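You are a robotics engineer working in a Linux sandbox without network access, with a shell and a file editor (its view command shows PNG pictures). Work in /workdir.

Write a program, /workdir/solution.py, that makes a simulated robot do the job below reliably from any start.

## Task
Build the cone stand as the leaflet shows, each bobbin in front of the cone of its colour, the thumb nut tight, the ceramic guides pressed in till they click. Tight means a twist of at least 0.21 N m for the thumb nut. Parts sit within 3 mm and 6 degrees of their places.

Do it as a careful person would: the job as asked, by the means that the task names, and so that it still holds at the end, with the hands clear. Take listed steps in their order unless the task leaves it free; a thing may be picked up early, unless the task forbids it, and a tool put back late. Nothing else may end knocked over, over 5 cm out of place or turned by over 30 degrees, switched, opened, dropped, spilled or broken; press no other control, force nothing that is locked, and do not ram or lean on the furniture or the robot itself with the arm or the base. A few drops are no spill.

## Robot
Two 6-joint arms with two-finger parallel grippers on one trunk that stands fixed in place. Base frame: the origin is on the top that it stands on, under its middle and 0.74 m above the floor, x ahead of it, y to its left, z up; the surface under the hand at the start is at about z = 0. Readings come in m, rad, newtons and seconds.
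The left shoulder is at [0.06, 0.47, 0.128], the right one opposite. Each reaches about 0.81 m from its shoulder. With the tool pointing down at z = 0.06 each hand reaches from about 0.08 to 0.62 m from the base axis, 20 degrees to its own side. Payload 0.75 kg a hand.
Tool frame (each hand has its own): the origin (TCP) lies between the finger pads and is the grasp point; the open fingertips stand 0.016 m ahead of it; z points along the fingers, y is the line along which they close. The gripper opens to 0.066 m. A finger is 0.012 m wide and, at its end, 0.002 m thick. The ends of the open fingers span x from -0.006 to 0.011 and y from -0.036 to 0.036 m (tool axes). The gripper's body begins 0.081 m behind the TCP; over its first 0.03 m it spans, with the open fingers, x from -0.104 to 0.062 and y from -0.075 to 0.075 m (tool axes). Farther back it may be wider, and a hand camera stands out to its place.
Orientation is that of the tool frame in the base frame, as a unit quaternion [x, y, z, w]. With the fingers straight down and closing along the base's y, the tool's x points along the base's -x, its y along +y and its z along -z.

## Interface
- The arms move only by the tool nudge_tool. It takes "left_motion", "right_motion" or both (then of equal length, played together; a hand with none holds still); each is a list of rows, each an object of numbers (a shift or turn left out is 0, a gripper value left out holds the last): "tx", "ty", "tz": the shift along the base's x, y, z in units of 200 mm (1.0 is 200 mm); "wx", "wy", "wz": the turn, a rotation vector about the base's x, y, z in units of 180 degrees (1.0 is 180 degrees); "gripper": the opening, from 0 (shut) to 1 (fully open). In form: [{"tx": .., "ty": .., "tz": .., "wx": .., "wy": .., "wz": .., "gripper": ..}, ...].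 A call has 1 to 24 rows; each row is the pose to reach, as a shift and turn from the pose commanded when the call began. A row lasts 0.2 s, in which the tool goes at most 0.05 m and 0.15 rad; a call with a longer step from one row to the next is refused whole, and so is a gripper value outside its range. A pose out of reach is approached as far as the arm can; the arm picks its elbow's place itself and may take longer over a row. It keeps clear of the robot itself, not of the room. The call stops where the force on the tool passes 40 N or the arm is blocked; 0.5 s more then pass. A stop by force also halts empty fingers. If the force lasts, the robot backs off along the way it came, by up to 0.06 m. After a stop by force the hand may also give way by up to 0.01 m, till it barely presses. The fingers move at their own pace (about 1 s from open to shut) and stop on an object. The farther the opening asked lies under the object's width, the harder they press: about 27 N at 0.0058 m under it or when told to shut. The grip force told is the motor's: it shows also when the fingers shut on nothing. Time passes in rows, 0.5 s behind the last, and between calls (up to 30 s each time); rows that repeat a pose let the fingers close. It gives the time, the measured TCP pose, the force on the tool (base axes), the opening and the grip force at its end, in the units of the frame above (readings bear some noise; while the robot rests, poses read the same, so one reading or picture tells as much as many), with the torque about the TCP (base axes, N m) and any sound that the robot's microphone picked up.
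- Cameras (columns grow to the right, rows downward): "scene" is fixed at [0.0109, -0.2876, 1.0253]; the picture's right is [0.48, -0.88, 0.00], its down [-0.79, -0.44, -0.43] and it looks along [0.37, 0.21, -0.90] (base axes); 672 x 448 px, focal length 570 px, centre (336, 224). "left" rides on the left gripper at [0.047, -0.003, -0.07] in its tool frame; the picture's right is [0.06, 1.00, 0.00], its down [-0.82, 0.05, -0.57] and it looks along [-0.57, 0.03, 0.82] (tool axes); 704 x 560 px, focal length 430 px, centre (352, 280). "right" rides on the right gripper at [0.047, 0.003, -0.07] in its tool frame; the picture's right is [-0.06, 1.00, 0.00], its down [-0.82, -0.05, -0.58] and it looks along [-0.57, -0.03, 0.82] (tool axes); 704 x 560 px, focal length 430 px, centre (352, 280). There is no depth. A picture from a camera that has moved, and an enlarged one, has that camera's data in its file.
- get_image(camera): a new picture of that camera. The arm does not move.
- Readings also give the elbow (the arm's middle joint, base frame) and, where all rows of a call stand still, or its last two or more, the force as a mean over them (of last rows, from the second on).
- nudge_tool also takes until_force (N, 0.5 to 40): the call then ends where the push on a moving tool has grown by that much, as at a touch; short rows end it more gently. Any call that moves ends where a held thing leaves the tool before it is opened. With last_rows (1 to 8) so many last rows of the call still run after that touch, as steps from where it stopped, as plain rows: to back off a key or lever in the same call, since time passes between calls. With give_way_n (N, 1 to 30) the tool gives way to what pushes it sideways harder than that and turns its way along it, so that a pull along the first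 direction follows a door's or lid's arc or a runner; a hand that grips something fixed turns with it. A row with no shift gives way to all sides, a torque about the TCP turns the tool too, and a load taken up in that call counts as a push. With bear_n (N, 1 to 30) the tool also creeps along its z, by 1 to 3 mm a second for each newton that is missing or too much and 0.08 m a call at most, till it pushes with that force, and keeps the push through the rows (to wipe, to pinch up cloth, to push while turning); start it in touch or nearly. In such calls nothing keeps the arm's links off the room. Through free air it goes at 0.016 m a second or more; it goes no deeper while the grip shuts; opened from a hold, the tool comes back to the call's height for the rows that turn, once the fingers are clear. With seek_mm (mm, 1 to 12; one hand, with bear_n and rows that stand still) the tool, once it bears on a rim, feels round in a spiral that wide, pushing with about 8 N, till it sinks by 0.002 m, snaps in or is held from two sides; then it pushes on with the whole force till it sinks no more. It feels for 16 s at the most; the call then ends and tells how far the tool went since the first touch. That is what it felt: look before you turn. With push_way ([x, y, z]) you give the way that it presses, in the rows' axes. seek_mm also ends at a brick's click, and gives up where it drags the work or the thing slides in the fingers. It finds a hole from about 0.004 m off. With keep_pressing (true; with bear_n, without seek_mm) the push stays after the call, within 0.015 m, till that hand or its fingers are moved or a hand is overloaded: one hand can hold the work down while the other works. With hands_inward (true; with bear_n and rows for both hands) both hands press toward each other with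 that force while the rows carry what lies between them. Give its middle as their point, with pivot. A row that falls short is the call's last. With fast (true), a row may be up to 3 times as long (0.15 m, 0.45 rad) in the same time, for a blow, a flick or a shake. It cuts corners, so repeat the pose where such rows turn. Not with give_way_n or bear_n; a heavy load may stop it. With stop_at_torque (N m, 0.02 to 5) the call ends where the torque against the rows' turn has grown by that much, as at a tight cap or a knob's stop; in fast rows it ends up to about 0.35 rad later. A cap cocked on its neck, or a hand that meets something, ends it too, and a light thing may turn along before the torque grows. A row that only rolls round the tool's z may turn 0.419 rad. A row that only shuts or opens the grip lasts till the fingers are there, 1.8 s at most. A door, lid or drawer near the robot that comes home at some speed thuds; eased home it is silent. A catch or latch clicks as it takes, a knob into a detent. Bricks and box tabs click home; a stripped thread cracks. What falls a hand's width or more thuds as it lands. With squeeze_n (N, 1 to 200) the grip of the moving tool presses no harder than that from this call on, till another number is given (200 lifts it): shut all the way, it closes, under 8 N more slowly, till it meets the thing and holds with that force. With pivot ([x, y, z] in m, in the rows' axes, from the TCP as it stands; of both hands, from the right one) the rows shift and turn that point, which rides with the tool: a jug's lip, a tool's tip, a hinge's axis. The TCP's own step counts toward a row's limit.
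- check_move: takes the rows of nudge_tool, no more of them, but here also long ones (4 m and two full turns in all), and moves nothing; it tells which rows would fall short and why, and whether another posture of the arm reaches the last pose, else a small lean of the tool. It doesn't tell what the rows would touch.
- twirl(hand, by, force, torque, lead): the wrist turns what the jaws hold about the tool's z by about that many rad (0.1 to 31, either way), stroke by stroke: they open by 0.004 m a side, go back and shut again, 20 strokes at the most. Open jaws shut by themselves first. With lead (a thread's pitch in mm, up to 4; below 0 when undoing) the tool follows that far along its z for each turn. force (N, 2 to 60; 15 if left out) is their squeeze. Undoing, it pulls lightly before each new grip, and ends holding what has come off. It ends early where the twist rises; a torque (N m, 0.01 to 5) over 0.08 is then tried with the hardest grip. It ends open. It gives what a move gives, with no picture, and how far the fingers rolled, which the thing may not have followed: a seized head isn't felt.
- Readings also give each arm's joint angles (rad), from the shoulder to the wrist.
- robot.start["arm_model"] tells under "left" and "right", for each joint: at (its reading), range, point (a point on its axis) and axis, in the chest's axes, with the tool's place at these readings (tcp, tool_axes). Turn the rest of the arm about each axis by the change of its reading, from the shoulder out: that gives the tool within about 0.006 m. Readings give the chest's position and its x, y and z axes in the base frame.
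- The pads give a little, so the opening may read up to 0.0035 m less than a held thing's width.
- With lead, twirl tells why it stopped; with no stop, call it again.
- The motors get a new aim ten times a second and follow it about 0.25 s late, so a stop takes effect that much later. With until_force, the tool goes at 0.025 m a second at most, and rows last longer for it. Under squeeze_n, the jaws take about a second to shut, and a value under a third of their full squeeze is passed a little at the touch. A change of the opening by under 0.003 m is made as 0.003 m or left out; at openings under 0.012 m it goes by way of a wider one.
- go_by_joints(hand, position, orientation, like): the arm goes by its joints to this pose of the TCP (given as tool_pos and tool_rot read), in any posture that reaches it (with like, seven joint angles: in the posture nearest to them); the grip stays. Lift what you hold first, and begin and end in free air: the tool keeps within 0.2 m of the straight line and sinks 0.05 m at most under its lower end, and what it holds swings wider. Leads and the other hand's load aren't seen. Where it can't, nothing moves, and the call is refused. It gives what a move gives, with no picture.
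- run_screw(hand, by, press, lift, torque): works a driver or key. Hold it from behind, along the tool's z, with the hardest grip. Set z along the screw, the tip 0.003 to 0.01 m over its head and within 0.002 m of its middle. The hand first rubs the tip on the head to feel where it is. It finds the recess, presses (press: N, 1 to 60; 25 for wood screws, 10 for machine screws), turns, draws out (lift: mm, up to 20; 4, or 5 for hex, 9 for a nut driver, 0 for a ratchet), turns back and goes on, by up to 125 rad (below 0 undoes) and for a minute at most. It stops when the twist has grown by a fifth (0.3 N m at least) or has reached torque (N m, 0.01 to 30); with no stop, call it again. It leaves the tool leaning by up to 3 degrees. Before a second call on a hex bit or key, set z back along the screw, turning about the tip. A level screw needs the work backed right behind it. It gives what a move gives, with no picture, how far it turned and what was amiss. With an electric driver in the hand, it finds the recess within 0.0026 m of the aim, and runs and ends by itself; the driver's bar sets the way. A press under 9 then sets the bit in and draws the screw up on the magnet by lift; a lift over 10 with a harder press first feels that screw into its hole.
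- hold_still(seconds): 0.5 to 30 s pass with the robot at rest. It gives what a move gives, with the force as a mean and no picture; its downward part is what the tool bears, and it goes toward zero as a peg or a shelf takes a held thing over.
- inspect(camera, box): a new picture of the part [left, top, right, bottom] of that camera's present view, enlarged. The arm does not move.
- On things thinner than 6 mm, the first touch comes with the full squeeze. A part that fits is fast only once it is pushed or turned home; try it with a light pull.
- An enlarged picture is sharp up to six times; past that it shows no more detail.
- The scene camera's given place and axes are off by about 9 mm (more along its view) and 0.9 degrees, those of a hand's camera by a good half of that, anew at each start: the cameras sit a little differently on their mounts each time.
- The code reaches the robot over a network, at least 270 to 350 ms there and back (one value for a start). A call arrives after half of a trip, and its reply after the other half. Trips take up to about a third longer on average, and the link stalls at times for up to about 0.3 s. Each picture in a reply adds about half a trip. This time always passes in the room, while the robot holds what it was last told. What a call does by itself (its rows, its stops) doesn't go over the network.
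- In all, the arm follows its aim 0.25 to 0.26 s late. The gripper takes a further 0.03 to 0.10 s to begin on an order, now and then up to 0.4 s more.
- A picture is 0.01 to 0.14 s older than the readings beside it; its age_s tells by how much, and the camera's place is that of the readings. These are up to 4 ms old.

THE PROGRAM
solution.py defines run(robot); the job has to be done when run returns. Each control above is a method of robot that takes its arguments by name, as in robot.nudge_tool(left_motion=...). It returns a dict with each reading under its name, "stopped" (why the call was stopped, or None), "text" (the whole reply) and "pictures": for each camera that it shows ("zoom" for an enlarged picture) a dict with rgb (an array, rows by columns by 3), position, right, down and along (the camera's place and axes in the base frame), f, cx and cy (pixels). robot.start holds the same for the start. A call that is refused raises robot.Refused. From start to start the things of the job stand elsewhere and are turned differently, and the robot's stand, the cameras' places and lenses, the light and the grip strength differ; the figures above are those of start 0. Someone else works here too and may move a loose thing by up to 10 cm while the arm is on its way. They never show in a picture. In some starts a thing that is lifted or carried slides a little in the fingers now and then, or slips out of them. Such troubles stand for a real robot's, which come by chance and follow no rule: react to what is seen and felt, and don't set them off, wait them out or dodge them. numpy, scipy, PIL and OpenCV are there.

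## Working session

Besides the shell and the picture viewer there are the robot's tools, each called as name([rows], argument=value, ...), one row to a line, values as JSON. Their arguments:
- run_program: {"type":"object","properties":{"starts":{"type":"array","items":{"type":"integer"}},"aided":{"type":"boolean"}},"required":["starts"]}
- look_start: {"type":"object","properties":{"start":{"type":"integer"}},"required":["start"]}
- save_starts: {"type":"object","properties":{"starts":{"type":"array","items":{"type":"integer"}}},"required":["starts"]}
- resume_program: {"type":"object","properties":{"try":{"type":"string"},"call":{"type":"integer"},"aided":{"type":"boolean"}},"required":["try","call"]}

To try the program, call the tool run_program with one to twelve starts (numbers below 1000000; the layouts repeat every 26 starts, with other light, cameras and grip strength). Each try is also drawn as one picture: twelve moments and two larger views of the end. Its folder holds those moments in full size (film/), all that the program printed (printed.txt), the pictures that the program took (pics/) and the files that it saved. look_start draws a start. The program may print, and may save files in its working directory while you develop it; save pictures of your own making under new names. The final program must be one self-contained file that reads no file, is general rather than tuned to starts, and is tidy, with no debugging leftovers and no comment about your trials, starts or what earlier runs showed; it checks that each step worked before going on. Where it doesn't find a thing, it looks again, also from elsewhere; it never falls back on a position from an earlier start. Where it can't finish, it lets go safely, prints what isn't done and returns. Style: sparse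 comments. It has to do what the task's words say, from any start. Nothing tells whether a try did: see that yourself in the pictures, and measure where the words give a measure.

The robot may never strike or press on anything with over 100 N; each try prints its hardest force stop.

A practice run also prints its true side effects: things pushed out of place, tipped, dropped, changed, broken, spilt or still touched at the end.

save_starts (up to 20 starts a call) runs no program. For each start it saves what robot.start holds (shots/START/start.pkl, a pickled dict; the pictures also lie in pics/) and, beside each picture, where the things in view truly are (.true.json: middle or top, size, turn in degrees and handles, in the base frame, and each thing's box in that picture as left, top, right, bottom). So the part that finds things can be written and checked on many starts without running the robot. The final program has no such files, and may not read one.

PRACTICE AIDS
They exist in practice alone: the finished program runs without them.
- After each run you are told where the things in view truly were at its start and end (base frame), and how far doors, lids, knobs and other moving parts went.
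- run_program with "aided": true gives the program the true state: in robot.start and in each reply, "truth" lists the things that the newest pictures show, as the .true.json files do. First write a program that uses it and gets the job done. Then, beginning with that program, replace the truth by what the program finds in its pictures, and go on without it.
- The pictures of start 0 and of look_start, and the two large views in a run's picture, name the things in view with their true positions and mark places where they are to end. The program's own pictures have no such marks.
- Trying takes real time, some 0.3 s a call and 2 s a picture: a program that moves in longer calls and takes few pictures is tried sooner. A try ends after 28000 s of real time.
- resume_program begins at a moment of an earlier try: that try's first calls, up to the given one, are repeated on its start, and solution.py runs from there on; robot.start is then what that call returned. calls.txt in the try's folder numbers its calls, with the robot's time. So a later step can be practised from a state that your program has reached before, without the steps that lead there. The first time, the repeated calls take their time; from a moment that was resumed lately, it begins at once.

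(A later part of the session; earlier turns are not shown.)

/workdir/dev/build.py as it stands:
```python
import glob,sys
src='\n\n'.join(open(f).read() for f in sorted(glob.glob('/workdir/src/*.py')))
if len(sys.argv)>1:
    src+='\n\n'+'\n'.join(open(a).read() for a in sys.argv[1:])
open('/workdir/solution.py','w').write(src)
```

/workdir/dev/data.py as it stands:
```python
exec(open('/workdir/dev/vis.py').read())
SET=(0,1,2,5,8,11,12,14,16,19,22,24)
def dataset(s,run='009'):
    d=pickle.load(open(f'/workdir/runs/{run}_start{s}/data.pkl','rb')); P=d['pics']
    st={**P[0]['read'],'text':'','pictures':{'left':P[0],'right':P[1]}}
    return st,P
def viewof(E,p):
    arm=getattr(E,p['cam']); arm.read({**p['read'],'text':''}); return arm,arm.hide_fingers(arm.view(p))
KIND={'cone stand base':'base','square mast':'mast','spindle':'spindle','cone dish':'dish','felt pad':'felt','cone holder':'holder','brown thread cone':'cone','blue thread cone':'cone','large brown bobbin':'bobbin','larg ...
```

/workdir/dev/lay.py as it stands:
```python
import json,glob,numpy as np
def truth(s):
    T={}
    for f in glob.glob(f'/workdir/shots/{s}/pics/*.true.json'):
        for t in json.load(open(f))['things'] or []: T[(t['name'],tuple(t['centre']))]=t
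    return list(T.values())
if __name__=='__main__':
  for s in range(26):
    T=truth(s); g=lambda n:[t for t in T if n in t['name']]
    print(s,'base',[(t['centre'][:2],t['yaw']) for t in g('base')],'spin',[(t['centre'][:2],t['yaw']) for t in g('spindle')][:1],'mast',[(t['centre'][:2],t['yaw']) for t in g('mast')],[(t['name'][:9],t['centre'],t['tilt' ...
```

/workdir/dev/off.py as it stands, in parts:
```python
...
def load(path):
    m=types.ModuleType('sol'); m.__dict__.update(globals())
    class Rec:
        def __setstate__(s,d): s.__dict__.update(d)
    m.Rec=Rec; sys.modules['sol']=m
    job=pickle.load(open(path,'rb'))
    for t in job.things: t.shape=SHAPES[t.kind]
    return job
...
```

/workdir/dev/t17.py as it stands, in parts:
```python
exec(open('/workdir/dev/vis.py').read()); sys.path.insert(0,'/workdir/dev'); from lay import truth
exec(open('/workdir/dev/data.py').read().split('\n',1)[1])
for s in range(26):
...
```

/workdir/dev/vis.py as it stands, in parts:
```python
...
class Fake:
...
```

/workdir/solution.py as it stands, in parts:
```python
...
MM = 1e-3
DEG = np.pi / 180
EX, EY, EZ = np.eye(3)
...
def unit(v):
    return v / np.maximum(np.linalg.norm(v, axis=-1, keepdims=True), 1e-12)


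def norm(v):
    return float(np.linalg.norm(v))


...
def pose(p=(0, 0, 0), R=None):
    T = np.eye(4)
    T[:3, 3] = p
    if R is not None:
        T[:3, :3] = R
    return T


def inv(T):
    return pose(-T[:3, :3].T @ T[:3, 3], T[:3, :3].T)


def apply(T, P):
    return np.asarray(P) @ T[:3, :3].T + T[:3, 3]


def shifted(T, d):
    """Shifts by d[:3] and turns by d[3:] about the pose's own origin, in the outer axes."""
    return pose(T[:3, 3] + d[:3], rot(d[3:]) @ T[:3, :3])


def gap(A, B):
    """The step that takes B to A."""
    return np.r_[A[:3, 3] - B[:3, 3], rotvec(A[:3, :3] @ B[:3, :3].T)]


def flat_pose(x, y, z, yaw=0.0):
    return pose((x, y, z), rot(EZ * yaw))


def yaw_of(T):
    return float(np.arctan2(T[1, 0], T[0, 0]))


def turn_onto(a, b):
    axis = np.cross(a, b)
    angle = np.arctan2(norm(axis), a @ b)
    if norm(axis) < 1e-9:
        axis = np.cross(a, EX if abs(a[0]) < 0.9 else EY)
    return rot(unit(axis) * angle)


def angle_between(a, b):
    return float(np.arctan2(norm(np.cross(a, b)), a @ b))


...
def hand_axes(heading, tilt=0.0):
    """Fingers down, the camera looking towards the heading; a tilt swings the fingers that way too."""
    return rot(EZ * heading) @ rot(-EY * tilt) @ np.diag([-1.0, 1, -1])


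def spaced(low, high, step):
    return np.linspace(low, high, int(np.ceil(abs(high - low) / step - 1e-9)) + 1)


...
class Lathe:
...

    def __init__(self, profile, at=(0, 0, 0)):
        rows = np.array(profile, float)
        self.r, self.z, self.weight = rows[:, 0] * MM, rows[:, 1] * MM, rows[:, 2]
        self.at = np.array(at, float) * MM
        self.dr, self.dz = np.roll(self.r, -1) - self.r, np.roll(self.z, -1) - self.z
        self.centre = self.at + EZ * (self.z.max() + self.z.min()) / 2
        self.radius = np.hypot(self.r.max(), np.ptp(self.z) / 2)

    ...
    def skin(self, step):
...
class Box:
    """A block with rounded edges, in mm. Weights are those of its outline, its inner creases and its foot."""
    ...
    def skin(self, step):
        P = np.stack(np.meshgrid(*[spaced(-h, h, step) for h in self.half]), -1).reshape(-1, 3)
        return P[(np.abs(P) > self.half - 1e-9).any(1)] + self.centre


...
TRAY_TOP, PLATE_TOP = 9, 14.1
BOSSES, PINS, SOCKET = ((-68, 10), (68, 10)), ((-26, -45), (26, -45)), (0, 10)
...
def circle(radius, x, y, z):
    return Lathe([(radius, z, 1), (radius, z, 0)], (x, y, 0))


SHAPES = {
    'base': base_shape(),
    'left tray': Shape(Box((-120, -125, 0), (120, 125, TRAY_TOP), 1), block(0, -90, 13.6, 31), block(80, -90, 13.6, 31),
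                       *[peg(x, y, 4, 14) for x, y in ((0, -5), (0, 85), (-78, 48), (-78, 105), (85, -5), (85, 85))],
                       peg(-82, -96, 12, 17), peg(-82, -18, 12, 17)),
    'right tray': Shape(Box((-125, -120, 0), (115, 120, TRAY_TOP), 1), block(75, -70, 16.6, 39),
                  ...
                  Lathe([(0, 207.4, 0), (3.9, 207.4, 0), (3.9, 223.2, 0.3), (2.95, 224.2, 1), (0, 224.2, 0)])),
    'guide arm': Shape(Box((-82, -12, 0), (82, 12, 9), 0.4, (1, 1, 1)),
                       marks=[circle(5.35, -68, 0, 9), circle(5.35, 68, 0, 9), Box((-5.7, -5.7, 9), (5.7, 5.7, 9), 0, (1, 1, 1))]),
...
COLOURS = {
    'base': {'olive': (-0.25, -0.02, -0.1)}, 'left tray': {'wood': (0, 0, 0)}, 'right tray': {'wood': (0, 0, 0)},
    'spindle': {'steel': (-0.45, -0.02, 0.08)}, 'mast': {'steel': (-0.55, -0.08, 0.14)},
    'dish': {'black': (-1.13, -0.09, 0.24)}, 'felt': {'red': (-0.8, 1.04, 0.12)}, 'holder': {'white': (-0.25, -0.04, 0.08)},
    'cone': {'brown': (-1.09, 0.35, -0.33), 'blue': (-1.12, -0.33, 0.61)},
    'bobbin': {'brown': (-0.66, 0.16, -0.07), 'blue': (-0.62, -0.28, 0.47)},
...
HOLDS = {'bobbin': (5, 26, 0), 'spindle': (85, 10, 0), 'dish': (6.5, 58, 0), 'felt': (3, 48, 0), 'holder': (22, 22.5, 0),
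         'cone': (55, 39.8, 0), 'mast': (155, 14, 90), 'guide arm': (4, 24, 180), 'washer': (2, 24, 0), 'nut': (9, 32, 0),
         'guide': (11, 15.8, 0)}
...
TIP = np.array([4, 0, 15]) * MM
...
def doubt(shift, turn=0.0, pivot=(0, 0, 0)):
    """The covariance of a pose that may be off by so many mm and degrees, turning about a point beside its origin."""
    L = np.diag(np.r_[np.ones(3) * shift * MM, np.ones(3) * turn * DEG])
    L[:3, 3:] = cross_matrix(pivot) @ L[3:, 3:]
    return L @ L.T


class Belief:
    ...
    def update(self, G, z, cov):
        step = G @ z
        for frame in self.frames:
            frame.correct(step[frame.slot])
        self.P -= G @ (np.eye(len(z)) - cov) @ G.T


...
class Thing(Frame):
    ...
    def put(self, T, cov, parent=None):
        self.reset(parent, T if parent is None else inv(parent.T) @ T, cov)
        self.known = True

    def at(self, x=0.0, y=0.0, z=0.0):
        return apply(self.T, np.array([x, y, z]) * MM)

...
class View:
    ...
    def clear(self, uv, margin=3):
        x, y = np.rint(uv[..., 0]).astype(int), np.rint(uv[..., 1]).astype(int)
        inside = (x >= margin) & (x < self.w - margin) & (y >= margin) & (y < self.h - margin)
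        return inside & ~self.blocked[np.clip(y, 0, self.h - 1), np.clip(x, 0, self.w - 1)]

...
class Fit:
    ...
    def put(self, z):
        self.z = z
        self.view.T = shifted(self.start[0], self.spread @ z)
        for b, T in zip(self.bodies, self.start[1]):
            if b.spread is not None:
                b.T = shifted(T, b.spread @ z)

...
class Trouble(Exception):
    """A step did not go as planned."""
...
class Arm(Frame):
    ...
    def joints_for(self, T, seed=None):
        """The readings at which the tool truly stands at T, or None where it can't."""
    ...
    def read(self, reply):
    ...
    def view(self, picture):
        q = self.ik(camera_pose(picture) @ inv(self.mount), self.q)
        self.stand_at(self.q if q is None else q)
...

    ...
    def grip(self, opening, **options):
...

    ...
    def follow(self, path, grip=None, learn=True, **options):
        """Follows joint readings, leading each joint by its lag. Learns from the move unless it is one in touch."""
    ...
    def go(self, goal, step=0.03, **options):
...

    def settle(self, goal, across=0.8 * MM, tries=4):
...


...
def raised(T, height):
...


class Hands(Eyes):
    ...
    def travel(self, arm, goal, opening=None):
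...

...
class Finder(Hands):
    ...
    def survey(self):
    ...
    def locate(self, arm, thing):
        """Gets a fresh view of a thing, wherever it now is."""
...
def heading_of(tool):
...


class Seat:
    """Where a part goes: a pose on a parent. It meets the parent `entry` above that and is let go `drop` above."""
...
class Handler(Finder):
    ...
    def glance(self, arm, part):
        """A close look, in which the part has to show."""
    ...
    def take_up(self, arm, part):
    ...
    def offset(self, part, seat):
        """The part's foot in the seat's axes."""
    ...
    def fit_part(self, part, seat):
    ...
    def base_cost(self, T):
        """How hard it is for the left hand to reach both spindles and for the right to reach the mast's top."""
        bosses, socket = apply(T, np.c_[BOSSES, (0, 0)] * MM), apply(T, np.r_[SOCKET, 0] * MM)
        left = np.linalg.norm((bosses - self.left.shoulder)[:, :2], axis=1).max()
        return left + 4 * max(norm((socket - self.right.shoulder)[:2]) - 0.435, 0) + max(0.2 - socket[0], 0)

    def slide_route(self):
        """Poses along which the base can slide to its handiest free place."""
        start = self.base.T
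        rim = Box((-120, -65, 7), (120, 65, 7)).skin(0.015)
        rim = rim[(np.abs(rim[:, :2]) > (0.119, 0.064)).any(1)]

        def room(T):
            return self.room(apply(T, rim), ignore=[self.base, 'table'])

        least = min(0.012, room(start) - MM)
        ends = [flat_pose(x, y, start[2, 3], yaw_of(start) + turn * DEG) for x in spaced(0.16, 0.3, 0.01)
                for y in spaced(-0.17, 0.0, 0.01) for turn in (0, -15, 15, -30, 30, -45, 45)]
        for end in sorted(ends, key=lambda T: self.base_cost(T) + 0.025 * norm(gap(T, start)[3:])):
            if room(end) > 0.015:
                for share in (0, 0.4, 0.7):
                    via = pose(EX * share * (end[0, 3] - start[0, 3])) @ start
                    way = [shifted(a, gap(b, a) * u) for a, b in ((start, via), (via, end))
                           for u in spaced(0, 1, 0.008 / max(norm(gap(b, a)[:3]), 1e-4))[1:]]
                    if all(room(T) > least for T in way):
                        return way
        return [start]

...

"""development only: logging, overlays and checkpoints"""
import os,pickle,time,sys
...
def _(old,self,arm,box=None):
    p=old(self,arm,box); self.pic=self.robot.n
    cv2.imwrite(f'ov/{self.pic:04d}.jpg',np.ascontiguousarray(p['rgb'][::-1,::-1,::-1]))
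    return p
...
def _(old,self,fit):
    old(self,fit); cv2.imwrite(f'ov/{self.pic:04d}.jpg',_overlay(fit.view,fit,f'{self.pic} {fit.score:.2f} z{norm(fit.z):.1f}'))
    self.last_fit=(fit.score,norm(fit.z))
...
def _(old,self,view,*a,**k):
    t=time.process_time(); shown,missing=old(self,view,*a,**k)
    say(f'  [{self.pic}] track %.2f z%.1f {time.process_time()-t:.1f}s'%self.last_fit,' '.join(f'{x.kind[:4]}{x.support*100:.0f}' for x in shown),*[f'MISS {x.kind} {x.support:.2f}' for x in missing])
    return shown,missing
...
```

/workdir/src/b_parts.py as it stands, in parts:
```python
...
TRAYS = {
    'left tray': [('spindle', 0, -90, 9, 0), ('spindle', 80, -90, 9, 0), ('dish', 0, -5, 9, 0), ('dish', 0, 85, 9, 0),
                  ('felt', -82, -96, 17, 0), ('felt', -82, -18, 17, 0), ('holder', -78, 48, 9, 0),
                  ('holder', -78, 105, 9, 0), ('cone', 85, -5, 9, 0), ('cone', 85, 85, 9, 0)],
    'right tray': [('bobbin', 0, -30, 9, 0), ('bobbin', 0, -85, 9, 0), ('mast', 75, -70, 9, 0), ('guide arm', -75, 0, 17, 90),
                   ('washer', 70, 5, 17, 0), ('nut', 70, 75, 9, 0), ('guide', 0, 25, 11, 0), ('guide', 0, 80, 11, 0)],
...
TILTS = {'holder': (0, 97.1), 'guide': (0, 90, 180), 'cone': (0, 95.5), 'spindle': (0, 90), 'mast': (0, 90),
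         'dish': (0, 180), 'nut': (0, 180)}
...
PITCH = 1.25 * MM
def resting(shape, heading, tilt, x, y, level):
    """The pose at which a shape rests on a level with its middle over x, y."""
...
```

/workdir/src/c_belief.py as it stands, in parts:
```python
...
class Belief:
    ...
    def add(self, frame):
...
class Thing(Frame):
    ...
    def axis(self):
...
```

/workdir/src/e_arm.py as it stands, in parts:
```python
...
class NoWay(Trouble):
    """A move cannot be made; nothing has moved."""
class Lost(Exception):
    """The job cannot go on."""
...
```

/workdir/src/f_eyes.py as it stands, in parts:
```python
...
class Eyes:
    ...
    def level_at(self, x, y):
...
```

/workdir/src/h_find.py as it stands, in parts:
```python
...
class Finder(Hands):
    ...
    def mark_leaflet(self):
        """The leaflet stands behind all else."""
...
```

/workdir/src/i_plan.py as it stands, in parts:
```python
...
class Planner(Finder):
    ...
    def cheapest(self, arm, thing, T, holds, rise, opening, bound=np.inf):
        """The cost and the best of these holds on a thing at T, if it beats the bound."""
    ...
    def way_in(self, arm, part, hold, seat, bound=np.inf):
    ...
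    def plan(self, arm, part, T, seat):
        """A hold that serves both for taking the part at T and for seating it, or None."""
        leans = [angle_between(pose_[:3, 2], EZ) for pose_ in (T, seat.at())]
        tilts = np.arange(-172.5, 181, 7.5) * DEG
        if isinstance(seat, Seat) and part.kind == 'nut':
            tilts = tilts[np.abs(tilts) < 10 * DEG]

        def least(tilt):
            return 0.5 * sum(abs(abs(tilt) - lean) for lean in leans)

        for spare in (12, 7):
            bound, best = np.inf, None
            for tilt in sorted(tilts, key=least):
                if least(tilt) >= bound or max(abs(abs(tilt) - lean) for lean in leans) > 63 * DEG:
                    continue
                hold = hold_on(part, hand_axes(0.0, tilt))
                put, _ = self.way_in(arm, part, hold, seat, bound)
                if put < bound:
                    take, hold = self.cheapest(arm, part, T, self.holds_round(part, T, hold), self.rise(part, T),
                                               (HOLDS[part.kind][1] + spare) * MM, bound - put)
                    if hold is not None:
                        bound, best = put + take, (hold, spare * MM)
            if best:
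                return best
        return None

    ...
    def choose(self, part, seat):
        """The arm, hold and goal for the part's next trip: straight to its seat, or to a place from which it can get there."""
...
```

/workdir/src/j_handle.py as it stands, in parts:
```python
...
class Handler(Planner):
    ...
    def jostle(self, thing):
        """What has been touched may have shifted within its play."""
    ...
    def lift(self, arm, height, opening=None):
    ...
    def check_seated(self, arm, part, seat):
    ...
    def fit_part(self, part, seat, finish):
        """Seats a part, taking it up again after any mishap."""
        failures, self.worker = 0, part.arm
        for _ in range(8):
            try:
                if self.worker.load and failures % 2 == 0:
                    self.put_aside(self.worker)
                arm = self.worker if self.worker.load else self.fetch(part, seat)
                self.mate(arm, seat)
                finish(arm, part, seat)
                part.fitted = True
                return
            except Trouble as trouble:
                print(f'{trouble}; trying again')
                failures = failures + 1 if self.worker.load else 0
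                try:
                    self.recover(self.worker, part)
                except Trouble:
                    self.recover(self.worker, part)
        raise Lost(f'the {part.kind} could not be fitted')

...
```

```bash
cd /workdir && cat > src/k_job.py <<'E'
# ---------------------------------------------------------------- the job

# Per kind, in the leaflet's order: parent, places on it, height of the foot, entry and drop.
SEATS = {
    'bobbin': ('base', PINS, PLATE_TOP, 15.9, 0), 'spindle': ('base', BOSSES, PLATE_TOP, 17.9, 0),
    'dish': ('spindle', [(0, 0)] * 2, 17.9, 87.1, 0), 'felt': ('spindle', [(0, 0)] * 2, 21.9, 83.1, 9),
    'holder': ('spindle', [(0, 0)] * 2, 27.9, 77.1, 0), 'cone': ('spindle', [(0, 0)] * 2, 27.9, 77.1, 2),
    'mast': ('base', [SOCKET], PLATE_TOP, 27.9, 0), 'guide arm': ('mast', [(0, 0)], 200, 24.2, 0),
    'washer': ('mast', [(0, 0)], 209, 15.2, 0.5), 'nut': ('mast', [(0, 0)], 213, 12, 8),
    'guide': ('guide arm', ((-68, 0), (68, 0)), 2, 7, 0.5),
}
SIDES = ('brown', 'blue')


class Job(Handler):
    WOUND, UNWOUND = -2.7, 2.4

    def __init__(self, robot):
        super().__init__(robot)
        self.todo = [(kind, side) for kind, seat in SEATS.items() for side in range(len(seat[1]))]
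        self.placed = {('base', 0): self.base}
        self.worker, self.faults = self.right, []

    # -- the base

    def base_cost(self, T):
        """How hard it is for the left hand to reach both spindles and for the right to reach the mast's top."""
        bosses, socket = apply(T, np.c_[BOSSES, (0, 0)] * MM), apply(T, np.r_[SOCKET, 0] * MM)
        left = np.linalg.norm((bosses - self.left.shoulder)[:, :2], axis=1).max()
        return left + 4 * max(norm((socket - self.right.shoulder)[:2]) - 0.435, 0) + max(0.2 - socket[0], 0)

    def slide_route(self):
        """Poses along which the base can slide to its handiest free place."""
        start = self.base.T
        rim = Box((-120, -65, 7), (120, 65, 7)).skin(0.015)
        rim = rim[(np.abs(rim[:, :2]) > (0.119, 0.064)).any(1)]

        def room(T):
            return self.room(apply(T, rim), ignore=[self.base, 'table'])

        least = min(0.012, room(start) - MM)
        ends = [flat_pose(x, y, start[2, 3], yaw_of(start) + turn * DEG) for x in spaced(0.16, 0.3, 0.01)
                for y in spaced(-0.17, 0.0, 0.01) for turn in (0, -15, 15, -30, 30, -45, 45)]
        for end in sorted(ends, key=lambda T: self.base_cost(T) + 0.025 * norm(gap(T, start)[3:])):
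            if room(end) > 0.015:
                for share in (0, 0.4, 0.7):
                    via = pose(EX * share * (end[0, 3] - start[0, 3])) @ start
                    way = [shifted(a, gap(b, a) * u) for a, b in ((start, via), (via, end))
                           for u in spaced(0, 1, 0.008 / max(norm(gap(b, a)[:3]), 1e-4))[1:]]
                    if all(room(T) > least for T in way):
                        return way
        return [start]

    def slide_base(self, way):
        """The base is too heavy to lift, so it is slid by its socket."""
        arm, base = self.right, self.base
        holds = [pose(np.r_[SOCKET, 24] * MM - R @ TIP, R) for tilt in (0, 10, 20, 30) for heading in (0, 90, 180, 270)
                 for R in [hand_axes(heading * DEG, tilt * DEG)]]
        costs = [self.cheapest(arm, None, base.T, [h], 0.05, 0.044)[0] + self.cheapest(arm, base, way[-1], [h], 0.05, 0.044)[0]
                 for h in holds]
        if np.isinf(min(costs)):
            raise NoWay('the hand cannot get at the base')
        hold = holds[np.argmin(costs)]
        self.use(arm)
        self.travel(arm, raised(base.T @ hold, 0.04), 0.044)
        self.glance(arm, base)
        arm.go(base.T @ hold, 0.012)
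        arm.settle(base.T @ hold)
        arm.grip(0, squeeze_n=200)
        if abs(arm.opening - 0.028) > 4 * MM:
            raise Trouble('the fingers missed the socket')
        hold, lead = inv(base.T) @ arm.tool, np.zeros(6)
        try:
            for T in way[3::4] + way[-1:]:
                goal = shifted(raised(T @ hold, 0.007), lead)
                if arm.go(goal, 0.008, learn=False) or arm.opening < 0.024:
                    break
                lead = np.clip(gap(goal, arm.tool), -0.014, 0.014) * (1, 1, 0, 0, 0, 1)
        finally:
            arm.follow([arm.q], learn=False)
            T = arm.tool @ inv(hold)
            base.put(flat_pose(T[0, 3], T[1, 3], base.T[2, 3], yaw_of(T)), doubt((4, 4, 0.5), (0.1, 0.1, 4)))
        self.open_and_rise(arm, 0.044)
        self.glance(arm, base)

    def open_and_rise(self, arm, opening):
        arm.grip(opening)
        self.lift(arm, 0.06)

    def place_base(self):
        for _ in range(4):
            try:
                self.locate(self.base)
                way = self.slide_route()
                if self.base_cost(self.base.T) < self.base_cost(way[-1]) + 0.025:
                    return
                self.slide_base(way)
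            except Trouble as trouble:
                print(f'{trouble}; trying again')
                self.open_and_rise(self.right, 0.05)

    # -- the thumb nut

    def turn_nut(self, arm, angle, **options):
        stud, start = pose(arm.load.T[:3, 3], self.placed['mast', 0].T[:3, :3]), arm.tool
        path = [arm.q]
        for a in spaced(0, angle, 0.14)[1:]:
            q = arm.joints_for(stud @ flat_pose(0, 0, -a * PITCH / (2 * np.pi), -a) @ inv(stud) @ start, path[-1])
            if q is None:
                break
            path.append(q)
        return arm.follow(path[1:] or path, learn=False, **options)

    def leave_nut(self, arm, nut, seat):
        height, arm.load = seat.offset(nut)[2], None
        arm.grip(0.043)
        nut.put(seat.at(height), doubt((0.3, 0.3, 1.5), 1), seat.parent)
        self.jostle(seat.parent)

    def start_nut(self, arm, nut, seat):
        """Catches the thread before the nut is let go."""
        try:
            self.turn_nut(arm, min(self.UNWOUND - arm.q[5], np.pi), stop_at_torque=0.15)
        except Trouble as trouble:
            print(trouble)
        self.leave_nut(arm, nut, seat)

    def regrip_nut(self, arm, nut, seat):
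        arm.follow([np.r_[arm.q[:5], a] for a in spaced(arm.q[5], self.WOUND, 0.14)])
        self.glance(arm, nut, doubt((2, 2, 3), 2))
        axes = turn_onto(arm.tool[:3, 2], -seat.parent.axis) @ arm.tool[:3, :3]
        arm.settle(pose(nut.at(z=HOLDS['nut'][0]) - axes[:, 2] * TIP[2], axes), 0.7 * MM)
        self.take_up(arm, nut)

    def tighten(self, arm):
        """Turns on in small steps till the twist is ample or the fingers slip. Returns the twist read."""
        twists = [0.0, 0.0]
        for _ in range(12):
            self.turn_nut(arm, 0.045)
            twists.append(-arm.twist)
            if min(twists[-2:]) > 0.38:
                break
        return float(np.mean(sorted(twists)[-2:]))

    def screw_down(self, nut, seat):
        """Returns the twist that the seated nut was given, less the wrist's own friction."""
        arm, drags, twists, mishaps = self.right, [0.05], [], 0
        for _ in range(24):
            try:
                self.regrip_nut(arm, nut, seat)
                if not self.turn_nut(arm, self.UNWOUND - arm.q[5], stop_at_torque=0.13):
                    drags.append(-arm.twist)
                elif seat.offset(nut)[2] < 2.5 * MM:
                    twists.append(self.tighten(arm) - np.median(drags))
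                self.leave_nut(arm, nut, seat)
                if max(twists, default=0) > 0.26 or sum(t > 0.15 for t in twists) == 3:
                    break
            except Trouble as trouble:
                print(f'{trouble}; trying again')
                if arm.load:
                    self.leave_nut(arm, nut, seat)
                self.open_and_rise(arm, 0.05)
                mishaps += 1
                if mishaps == 3:
                    raise
        self.open_and_rise(arm, 0.043)
        return max(twists, default=0)

    def fit_nut(self, nut, seat):
        for _ in range(3):
            if nut.parent is not seat.parent or not nut.known:
                self.fit_part(nut, seat, self.start_nut)
            try:
                twist = self.screw_down(nut, seat)
                self.check_seated(self.right, nut, seat)
                if twist < 0.21:
                    self.faults.append(f'the thumb nut is not tight ({twist:.2f} N m)')
                return
            except Trouble as trouble:
                print(f'{trouble}; trying again')
                nut.fitted = False
                self.locate(nut)
        raise Lost('the thumb nut could not be screwed down')

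    # -- the guides

    def press(self, arm, guide, seat):
        """Presses on the guide with shut fingertips till it clicks. The mast leans that way under the push."""
        outwards = unit(seat.at()[:3, 3] - seat.parent.at(z=2))
        crown, nail = seat.at(guide.shape.high[2]), np.array([4, 0, 16.7]) * MM
        for step in (180, 15):
            holds = [pose(-R @ nail, R) for tilt in (0, 8, 15) for heading in range(0, 360, step)
                     for R in [hand_axes(heading * DEG, tilt * DEG)]]
            hold = self.cheapest(arm, guide, crown, holds, 0.025, 0.02)[1]
            if hold is not None:
                break
        else:
            raise NoWay('the fingers cannot get at the guide')

        def tool(height):
            return seat.at(guide.shape.high[2] + height) @ hold

        self.travel(arm, tool(0.018), 0.025)
        self.glance(arm, guide, doubt((1, 1, 3), 2))
        arm.grip(0, squeeze_n=200)
        arm.settle(tool(0.005))
        snaps, rest = arm.snaps, arm.force[2]
        for depth in spaced(0.004, 0.032, 0.004):
            stopped = arm.go(pose(outwards * min(0.3 * depth, 0.005)) @ tool(-depth), 0.003, learn=False)
            if stopped or arm.snaps > snaps or arm.force[2] - rest > 30:
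                break
        arm.go(tool(0.015), 0.008, learn=False)
        self.jostle(seat.parent)
        self.lift(arm, 0.01, 0.025)

    def fit_guide(self, guide, seat):
        def snaps():
            return self.left.snaps + self.right.snaps

        before = snaps()
        for _ in range(4):
            if guide.parent is not seat.parent or not guide.known:
                self.fit_part(guide, seat, self.release)
            try:
                if snaps() == before:
                    self.press(self.worker, guide, seat)
                    self.check_seated(self.worker, guide, seat)
                if snaps() > before:
                    return
            except Trouble as trouble:
                print(f'{trouble}; trying again')
                self.lift(self.worker, 0.04)
                guide.fitted = False
                self.locate(guide)
                guide.fitted = guide.parent is seat.parent
        self.faults.append('a ceramic guide has not clicked home')

    # -- step by step

    def part_for(self, kind, side):
        loose = [t for t in self.things if t.kind == kind and not t.fitted]
        if len(COLOURS[kind]) == 1:
            return loose[0]
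        for _ in range(3):
            match = [t for t in loose if t.colour == SIDES[side]]
            if len(match) == 1:
                return match[0]
            for thing in loose:
                thing.colour = None
                self.locate(thing)
        raise Lost(f'no {SIDES[side]} {kind} can be told')

    def step(self, kind, side):
        parent, places, z, entry, drop = SEATS[kind]
        seat = Seat(self.placed[parent, side if parent == 'spindle' else 0], *places[side], z, entry, drop)
        part = self.part_for(kind, side)
        if kind == 'nut':
            self.fit_nut(part, seat)
        elif kind == 'guide':
            self.fit_guide(part, seat)
        else:
            self.fit_part(part, seat, self.release)
        self.placed[kind, side] = part

    def build(self):
        while self.todo:
            self.step(*self.todo[0])
            self.todo.pop(0)

    def withdraw(self):
        """Lays down what is still held and takes both hands clear."""
        for arm in sorted(self.arms, key=lambda arm: arm.parked):
            for action in (self.put_aside, self.park) if arm.load else (self.park,):
                try:
                    action(arm)
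                except Trouble as trouble:
                    print(trouble)


def run(robot):
    job = Job(robot)
    try:
        job.survey()
        job.place_base()
        job.build()
    except (Trouble, Lost) as trouble:
        print(f'Stopped: {trouble}')
    job.withdraw()
    undone = job.faults + [f'{kind} {side + 1} is not fitted' for kind, side in job.todo]
    print('Not done: ' + '; '.join(undone) if undone else 'The cone stand is built.')
E
cat > dev/hook.py <<'E'
"""development only: logging, overlays and checkpoints"""
import os,pickle,time,sys,builtins,traceback
_LOG=open('log.txt','w')
def say(*a):
    builtins.print(*[np.round(x,2) if isinstance(x,(np.ndarray,float)) else x for x in a],file=_LOG,flush=True)
_N=[0]
def print(*a):
    builtins.print(f'[{_N[0]}]',*a,flush=True); say('!!',*a)
class Rec:
    def __init__(s,robot): s.r=robot; s.start=robot.start; s.Refused=robot.Refused; s.n=0
    def __getattr__(s,name):
        f=getattr(s.r,name)
        def call(**k):
            r=f(**k); s.n+=1; _N[0]=s.n
            if r.get('truth'): s.truth=r['truth']
            if r['stopped'] or r.get('heard'):
                msg=f">> {name} {str(r['stopped'])[:75]} {r.get('heard')}"
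                if 'torque grew' in msg or r.get('heard')=='snap': say(s.n,msg)
                else: print(msg)
            return r
        return call
    def __getstate__(s): return {'n':s.n}
    def __setstate__(s,d): s.__dict__.update(d)
def _overlay(view,fit,text):
    im=(255*(view.rgb[:,:,::-1]/255.)**.8).astype(np.uint8)
    if fit is not None and hasattr(fit,'uv'):
        for p,mm in zip(fit.uv,fit.match): cv2.circle(im,(int(p[0]*16),int(p[1]*16)),14,(0,255,0) if mm>.5 else (255,0,255),-1,cv2.LINE_AA,4)
    im=np.ascontiguousarray(im[::-1,::-1]); cv2.putText(im,text,(4,18),0,.55,(0,255,255),1,cv2.LINE_AA); return im
np.set_printoptions(linewidth=200,suppress=True)
os.makedirs('ov',exist_ok=True); os.makedirs('ck',exist_ok=True)
def wrap_method(cls,name):
    def deco(f):
        old=getattr(cls,name); setattr(cls,name,lambda self,*a,**k:f(old,self,*a,**k))
    return deco
@wrap_method(Eyes,'__init__')
def _(old,self,robot): old(self,Rec(robot)); self.last_fit=(0,0)
@wrap_method(Eyes,'picture')
def _(old,self,arm,box=None):
    p=old(self,arm,box); self.pic=self.robot.n
    cv2.imwrite(f'ov/{self.pic:04d}.jpg',np.ascontiguousarray(p['rgb'][::-1,::-1,::-1]))
    return p
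@wrap_method(Eyes,'accept')
def _(old,self,fit):
    old(self,fit); cv2.imwrite(f'ov/{self.pic:04d}.jpg',_overlay(fit.view,fit,f'{self.pic} {fit.score:.2f} z{norm(fit.z):.1f}'))
    self.last_fit=(fit.score,norm(fit.z))
@wrap_method(Eyes,'track')
def _(old,self,view,*a,**k):
    t=time.process_time(); shown,missing=old(self,view,*a,**k)
    say(f'  [{self.pic}] track %.2f z%.1f {time.process_time()-t:.1f}s'%self.last_fit,' '.join(f'{x.kind[:4]}{x.support*100:.0f}' for x in shown),*[f'MISS {x.kind} {x.support:.2f}' for x in missing])
    return shown,missing
@wrap_method(Eyes,'recheck')
def _(old,self,view,thing,slack):
    T=thing.local.copy(); old(self,view,thing,slack); d=gap(thing.local,T)
    if norm(d)>1e-9: say(f'  [{self.pic}] recheck moved',thing.kind,d[:3]*1e3,d[3:]/DEG,'score %.2f'%self.last_fit[0])
@wrap_method(Eyes,'trials')
def _(old,self,view,thing,centre,radius):
    t=time.process_time(); r=old(self,view,thing,centre,radius)
    say(f'   [{self.pic}] trials {thing.kind} r{radius} {time.process_time()-t:.1f}s',[(round(x[0],2),round(angle_between(x[3].bodies[0].T[:3,2],EZ)/DEG)) for x in r[:4]]); return r
@wrap_method(Eyes,'hunt')
def _(old,self,view,thing,centre,radius,*a,**k):
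    ok=old(self,view,thing,centre,radius,*a,**k)
    if ok: say(f'  [{self.pic}] FOUND {thing.kind}',np.round(thing.middle*1e3),'tilt',round(angle_between(thing.axis,EZ)/DEG),thing.colour)
    return ok
def _register():
    import types
    m=types.ModuleType('sol'); m.__dict__.update(globals()); sys.modules['sol']=m
    for v in list(globals().values()):
        if isinstance(v,type) and v.__module__==_register.__module__: v.__module__='sol'
    return m
def checkpoint(job,name):
    _register()
    pickle.dump(job,open(f'ck/{job.robot.n:04d}_{name}.pkl','wb')); say(f'== checkpoint {name} call {job.robot.n} cpu {time.process_time():.0f} {time.strftime("%H:%M:%S")}')
def restore(robot,path):
    _register(); job=pickle.load(open(path,'rb')); n=job.robot.n
    job.robot=Rec(robot); job.robot.n=_N[0]=n
    for a in job.arms: a.robot=job.robot
    for t in job.things: t.shape=SHAPES[t.kind]
    return job
@wrap_method(Planner,'choose')
def _(old,self,part,seat):
    t=time.process_time(); r=old(self,part,seat); h=r[1][0]
    say(f'plan {part.kind} {r[0].name} {type(r[2]).__name__} tilt {np.arctan2(-h[2,0],-h[2,2])/DEG:.0f} take {heading_of(part.T@h)/DEG:.0f} at',np.round(part.middle*1e3),f'{time.process_time()-t:.1f}s')
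    return r
@wrap_method(Arm,'go')
def _(old,self,goal,*a,**k):
    s=old(self,goal,*a,**k); d=gap(self.tool,goal)
    say(f'      {self.robot.n} go miss {np.round(d[:3]*1e3,1)} {np.round(d[3:]/DEG,1)} F {np.round(self.force)} {np.round(self.opening*1e3,1)}'); return s
@wrap_method(Arm,'grip')
def _(old,self,*a,**k):
    old(self,*a,**k); say(f'  {self.robot.n} grip {self.opening*1e3:.1f}')
@wrap_method(Seat,'offset')
def _(old,self,part):
    o=old(self,part); say(f'    off {np.round(o*1e3,1)} tilt {angle_between(part.axis,self.at()[:3,2])/DEG:.1f}'); return o
@wrap_method(Job,'turn_nut')
def _(old,self,arm,*a,**k):
    s=old(self,arm,*a,**k); say(f'    turn q5 {arm.q[5]:.2f} twist {arm.twist:.2f}'); return s
@wrap_method(Job,'screw_down')
def _(old,self,*a,**k):
    s=old(self,*a,**k); print(f'twist {s:.2f}'); return s
@wrap_method(Job,'step')
def _(old,self,kind,side):
    checkpoint(self,f'{kind}{side}'.replace(' ','')); old(self,kind,side)
@wrap_method(Job,'place_base')
def _(old,self):
    checkpoint(self,'base'); old(self); say('base',self.base.T[:3,3]*1e3,yaw_of(self.base.T)/DEG,self.base_cost(self.base.T))
def resume(robot,path):
    job=restore(robot,path)
    try:
        if path.endswith('base.pkl'): job.place_base()
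        job.build()
    except (Trouble,Lost) as trouble: print(f'Stopped: {trouble}')
    job.withdraw(); print('undone',job.faults,job.todo)
E
python3 dev/build.py dev/hook.py && python3 -m pyflakes solution.py 2>/dev/null | head; python3 -c "import ast;ast.parse(open('/workdir/solution.py').read())"; sed -i 's/    except (Trouble, Lost)/    except (Trouble, Lost)/' src/k_job.py; cat dev/t12.py | head -30
```

```text
exec(open('/workdir/dev/vis.py').read()); sys.path.insert(0,'/workdir/dev'); from lay import truth
SL,SR=np.array([.06,.47]),np.array([.06,-.47])
out=Box((-120,-65,6),(120,65,6)).skin(.012); out=out[(np.abs(out[:,0])>.119)|(np.abs(out[:,1])>.064)]
for s in range(26):
    T=truth(s); g=lambda n:[t for t in T if n in t['name']]
    b=g('base')[0]; B=flat_pose(*b['centre'][:2],0,b['yaw']*DEG)
    sp=sorted(g('spindle'),key=lambda t:t['centre'][0])[0]; L=flat_pose(*sp['centre'][:2],0,(sp['yaw']-90)*DEG)@pose((0,.09,0))
    m=g('mast')[0]; R=flat_pose(*m['centre'][:2],0,(m['yaw']+90)*DEG)@pose((-.075,.07,0))
    def room(X):
        P=apply(X,out); return min(SHAPES['left tray'].solids[0].distance(apply(inv(L),P)).min(),SHAPES['right tray'].solids[0].distance(apply(inv(R),P)).min(),np.hypot(P[:,0],P[:,1]).min()-.06)
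    res=[]
    for turns in ((0,),(0,-15,15,-30,30)):
      C=[]
      for x in np.arange(.15,.33,.01):
        for y in np.arange(-.16,.03,.01):
          for t in turns:
            X=flat_pose(x,y,0,yaw_of(B)+t*DEG); bo=apply(X,np.array([(-.068,.01,0),(.068,.01,0),(0,.01,0)]))[:,:2]
            dl=np.linalg.norm(bo[:2]-SL,axis=1).max(); dr=norm(bo[2]-SR)
            C.append((dl+4*max(dr-.44,0)+max(.2-bo[2,0],0)+.0005*abs(t),dl,dr,X,t))
      C.sort(key=lambda c:c[0]); r0=room(B)
      for c,dl,dr,X,t in C:
        if room(X)<.012: continue
        ok=None
        for f in (0,.4,.7,1):
            V=pose(((X[0,3]-B[0,3])*f,0,0))@B
            rr=min(room(shifted(A,gap(Z,A)*u)) for A,Z in((B,V),(V,X)) for u in np.linspace(0,1,8))
            if rr>min(.01,r0-.001): ok=f; break
        if ok is not None: break
      res.append(f'({X[0,3]:.2f},{X[1,3]:.2f}) t{t} dl {dl:.3f} dr {dr:.3f} via {ok} room {rr*1e3:.0f}')
    print(s,f'{b["yaw"]:.0f} r0 {r0*1e3:.0f}',' | '.join(res))
```

```bash
cd /workdir && python3 - <<'E'
import sys; sys.path.insert(0,'dev')
from lay import truth
for s in (2,16):
    for t in truth(s):
        if t['tilt']>3: print(s,t)
E
cat > dev/t19.py <<'E'
exec(open('/workdir/dev/data.py').read()); sys.path.insert(0,'/workdir/dev'); from lay import truth
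KIND['ceramic thread guide']='guide'
def world(s):
    st=pickle.load(open(f'/workdir/shots/{s}/start.pkl','rb')); J=Job(Fake(st))
    T=truth(s); g=lambda n:[t for t in T if n in t['name']]
    b=g('base')[0]; J.base.put(flat_pose(*b['centre'][:2],0,b['yaw']*DEG),doubt(0))
    sp=sorted(g('spindle'),key=lambda t:t['centre'][0])[0]; L=flat_pose(*sp['centre'][:2],0,(sp['yaw']-90)*DEG)@pose((0,.09,0))
    m=g('mast')[0]; R=flat_pose(*m['centre'][:2],0,(m['yaw']+90)*DEG)@pose((-.075,.07,0))
    used=set()
    for arm,X in ((J.left,L),(J.right,R)):
        tray=J.trays[arm]; tray.put(X,doubt(0)); rest=[]
        for kind,x,y,z,turn in TRAYS[tray.kind]:
            p=J.add(kind); p.arm=arm; p.put(X@flat_pose(x*MM,y*MM,z*MM,turn*DEG),doubt(0))
            c=[i for i,t in enumerate(T) if KIND.get(t['name'])==kind and norm(t['centre']-p.middle)<.005]
            if c: used.add(c[0])
            else: rest.append(p)
        for p in rest:
            c=[i for i,t in enumerate(T) if KIND.get(t['name'])==p.kind and i not in used]
            if c:
                t=T[c[0]]; used.add(c[0])
                if t['tilt']>60: p.put(resting(p.shape,HEAD(t),TILTS[p.kind][1]*DEG,*t['centre'][:2],J.level_at(*t['centre'][:2])),doubt(0))
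                else: p.put(pose(t['centre']-p.shape.centre),doubt(0))
    J.mark_leaflet(); return J
rng=np.random.default_rng(0)
def HEAD(t): return rng.uniform(-np.pi,np.pi)
if __name__=='__main__':
  for s in [int(a) for a in sys.argv[1:]] or range(26):
    t0=time.time(); J=world(s); way=J.slide_route(); J.base.put(way[-1],doubt(0)); out=[]
    for kind,side in J.todo:
        parent,places,z,entry,drop=SEATS[kind]
        seat=Seat(J.placed[parent,side if parent=='spindle' else 0],*places[side],z,entry,drop)
        p=[t for t in J.things if t.kind==kind and not t.fitted][0]
        try:
            arm,(h,sp),goal=J.choose(p,seat); tilt=np.arctan2(-h[2,0],-h[2,2])/DEG
            out.append(f'{kind[:3]}{tilt:.0f}'+('' if arm is p.arm else '*')+('' if goal is seat else 'RELAY')+('' if sp>.01 else 't')+('L' if p.axis[2]<.5 else ''))
        except NoWay: out.append(f'{kind}NOWAY{np.round(p.middle,3)}')
        p.put(seat.at(),doubt(0),seat.parent); p.fitted=True; J.placed[kind,side]=p
    print(s,f'{time.time()-t0:.0f}s c{J.base_cost(way[-1]):.2f}',*out,flush=True)
E
export OMP_NUM_THREADS=1; (timeout 550 python3 dev/t19.py $(seq 0 12) > /tmp/a.txt 2>&1 &); timeout 550 python3 dev/t19.py $(seq 13 25) > /tmp/b.txt 2>&1; sleep 20; cat /tmp/a.txt /tmp/b.txt
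```

```text
2 {'name': 'cone holder', 'centre': [0.274, 0.391, 0.011], 'size': [0.028, 0.028, 0.036], 'yaw': -33.0, 'tilt': 97, 'foot_top_z': [-0.008, 0.03], 'box': [631, 0, 704, 12]}
16 {'name': 'cone holder', 'centre': [0.268, 0.369, 0.022], 'size': [0.028, 0.028, 0.036], 'yaw': 106.0, 'tilt': 23, 'foot_top_z': [-0.002, 0.046]}
0 26s c0.58 bob7 bob-15 spi15 spi23 dis15 dis23 fel15 fel23 hol15 hol23 con23 con30 mas-0 gui-0 was-0 nut7 gui-0 gui7
1 23s c0.58 bob7 bob-15 spi23 spi15 dis23 dis15 fel23 fel7 hol23 hol15 con30 con15 mas-0 gui-0 was7 nut7 gui7 gui-0
2 31s c0.56 bob-0 bob-7 spi15 spi15 dis23 dis15 fel15 fel15 hol23 hol60L con23 con23 mas-0 gui7 was7 nut7 gui-0 gui7
3 31s c0.62 bob7 bob-15 spi-0 spi30 dis7 dis30 fel7 fel30 hol-0 hol30 con7 con38 mas-0 gui-0 was7 nut7 gui15 gui-0
4 40s c0.58 bob7 bob-15 spi23 spi23 dis30 dis23 fel15 fel23 hol23 hol23 con23 con30 mas-0 gui-0 was7 nut7 gui-7 gui7
5 52s c0.58 bob-0 bob-15 spi23 spi23 dis23 dis23 fel15 fel23 hol23 hol112RELAYL con30 con30 mas-0 gui-0 was-0 nut-0 gui-7 gui7
6 21s c0.56 bob-0 bob-7 spi15 spi15 dis23 dis15 fel15 fel15 hol-60L hol15 con23 con23 mas-0 gui7 was7 nut7 gui-0 gui7
7 21s c0.68 bob-0 bob-15 spi38 spi23 dis38 dis15 fel38 fel15 hol38 hol23 con45 con23 mas-0 gui-0 was7 nut7 gui-0 gui-0
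8 20s c0.61 bob7 bob7 spi-0 spi30 dis7 dis30 fel-0 fel30 hol-52L hol30 con7 con30 mas-0 gui-0 was7 nut7 gui7 gui-0
9 17s c0.58 bob-7 bob-7 spi7 spi23 dis7 dis23 fel7 fel23 hol7 hol23 con15 con30 mas-0 gui7 was7 nut7 gui15 gui-0
10 19s c0.68 bob-7 bob-15 spi15 spi38 dis15 dis45 fel15 fel38 hol23 hol52 con23 con45 mas-0 gui-0 was7 nut-0 gui-0 gui-0
11 22s c0.59 bob7 bob-15 spi23 spi23 dis23 dis23 fel15 fel23 hol-52L hol23 con23 con30 mas-0 gui-0 was7 nut-0 gui-0 gui-0
12 17s c0.59 bob7 bob-15 spi23 spi23 dis23 dis7 fel23 fel7 hol23 hol15 con30 con15 mas-0 gui-0 was-0 nut7 gui7 gui-0
13 30s c0.55 bob7 bob-7 spi15 spi15 dis15 dis23 fel15 fel15 hol15 hol23 con23 con23 mas-0 gui7 was7 nut7 gui7 gui-0
14 28s c0.56 bob7 bob-7 spi15 spi15 dis23 dis15 fel15 fel15 hol23 hol15 con23 con23 mas-0 gui7 was7 nut7 gui-0 gui7
15 35s c0.56 bob7 bob-15 spi15 spi15 dis15 dis23 fel7 fel15 hol15 hol23 con15 con23 mas-0 gui7 was-0 nut7 gui-0 gui7
16 32s c0.56 bob-0 bob7 spi15 spi23 dis7 dis23 fel7 fel15 hol15 hol23 con15 con23 mas-0 gui7 was7 nut7 gui7 gui-0
17 33s c0.58 bob7 bob-7 spi7 spi23 dis7 dis23 fel7 fel23 hol7 hol23 con15 con30 mas-0 gui-0 was7 nut7 gui-0 gui7
18 29s c0.55 bob7 bob-15 spi15 spi15 dis15 dis15 fel15 fel15 hol23 hol23 con23 con23 mas-0 gui7 was7 nut7 gui7 gui-0
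19 28s c0.62 bob7 bob-15 spi7 spi30 dis7 dis30 fel7 fel23 hol7 hol60RELAYL con15 con30 mas-0 gui-0 was7 nut-0 gui7 gui-0
20 20s c0.58 bob7 bob7 spi7 spi23 dis7 dis23 fel7 fel23 hol7 hol23 con15 con30 mas-0 gui-0 was7 nut7 gui-0 gui7
21 20s c0.59 bob15 bob-7 spi23 spi7 dis30 dis7 fel23 fel7 hol30 hol7 con30 con15 mas-0 gui-0 was-0 nut7 gui-0 gui7
22 21s c0.56 bob7 bob-7 spi15 spi15 dis15 dis23 fel15 fel15 hol60L hol23 con23 con23 mas-0 gui7 was7 nut7 gui7 gui-0
23 22s c0.57 bob7 bob-7 spi15 spi23 dis7 dis30 fel7 fel23 hol7 hol23 con15 con23 mas-0 gui7 was7 nut7 gui-0 gui7
24 22s c0.60 bob7 bob-15 spi30 spi23 dis30 dis23 fel23 fel15 hol60L hol23 con30 con30 mas-0 gui-0 was-0 nut7 gui-0 gui-7
25 20s c0.59 bob7 bob-15 spi23 spi23 dis30 dis23 fel23 fel23 hol30 hol23 con30 con23 mas-0 gui-0 was-0 nut-0 gui-0 gui-0
```

```bash
cd /workdir && python3 - <<'E'
p='src/i_plan.py'; s=open(p).read()
s=s.replace("""        if isinstance(seat, Seat) and part.kind == 'nut':
            tilts = tilts[np.abs(tilts) < 10 * DEG]
""","""        if isinstance(seat, Seat) and part.kind == 'nut':
            tilts = tilts[np.abs(tilts) < (5 if seat.at()[2, 3] and part.axis[2] > 0.9 else 10) * DEG]
""".replace("(5 if seat.at()[2, 3] and part.axis[2] > 0.9 else 10)","10"))
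s=s.replace("""            return 0.5 * sum(abs(abs(tilt) - lean) for lean in leans)
""","""            return 0.5 * sum(abs(abs(tilt) - lean) for lean in leans) + shyness * abs(tilt)
""")
s=s.replace("""        if isinstance(seat, Seat) and part.kind == 'nut':
            tilts = tilts[np.abs(tilts) < 10 * DEG]
""","""        shyness = 0
        if isinstance(seat, Seat) and part.kind == 'nut':
            tilts, shyness = tilts[np.abs(tilts) < 10 * DEG], 8
""")
s=s.replace("""                put, _ = self.way_in(arm, part, hold, seat, bound)
""","""                put = self.way_in(arm, part, hold, seat, bound)[0] + shyness * abs(tilt)
""")
open(p,'w').write(s)
E
python3 dev/build.py dev/hook.py
```

```text
(no output)
```

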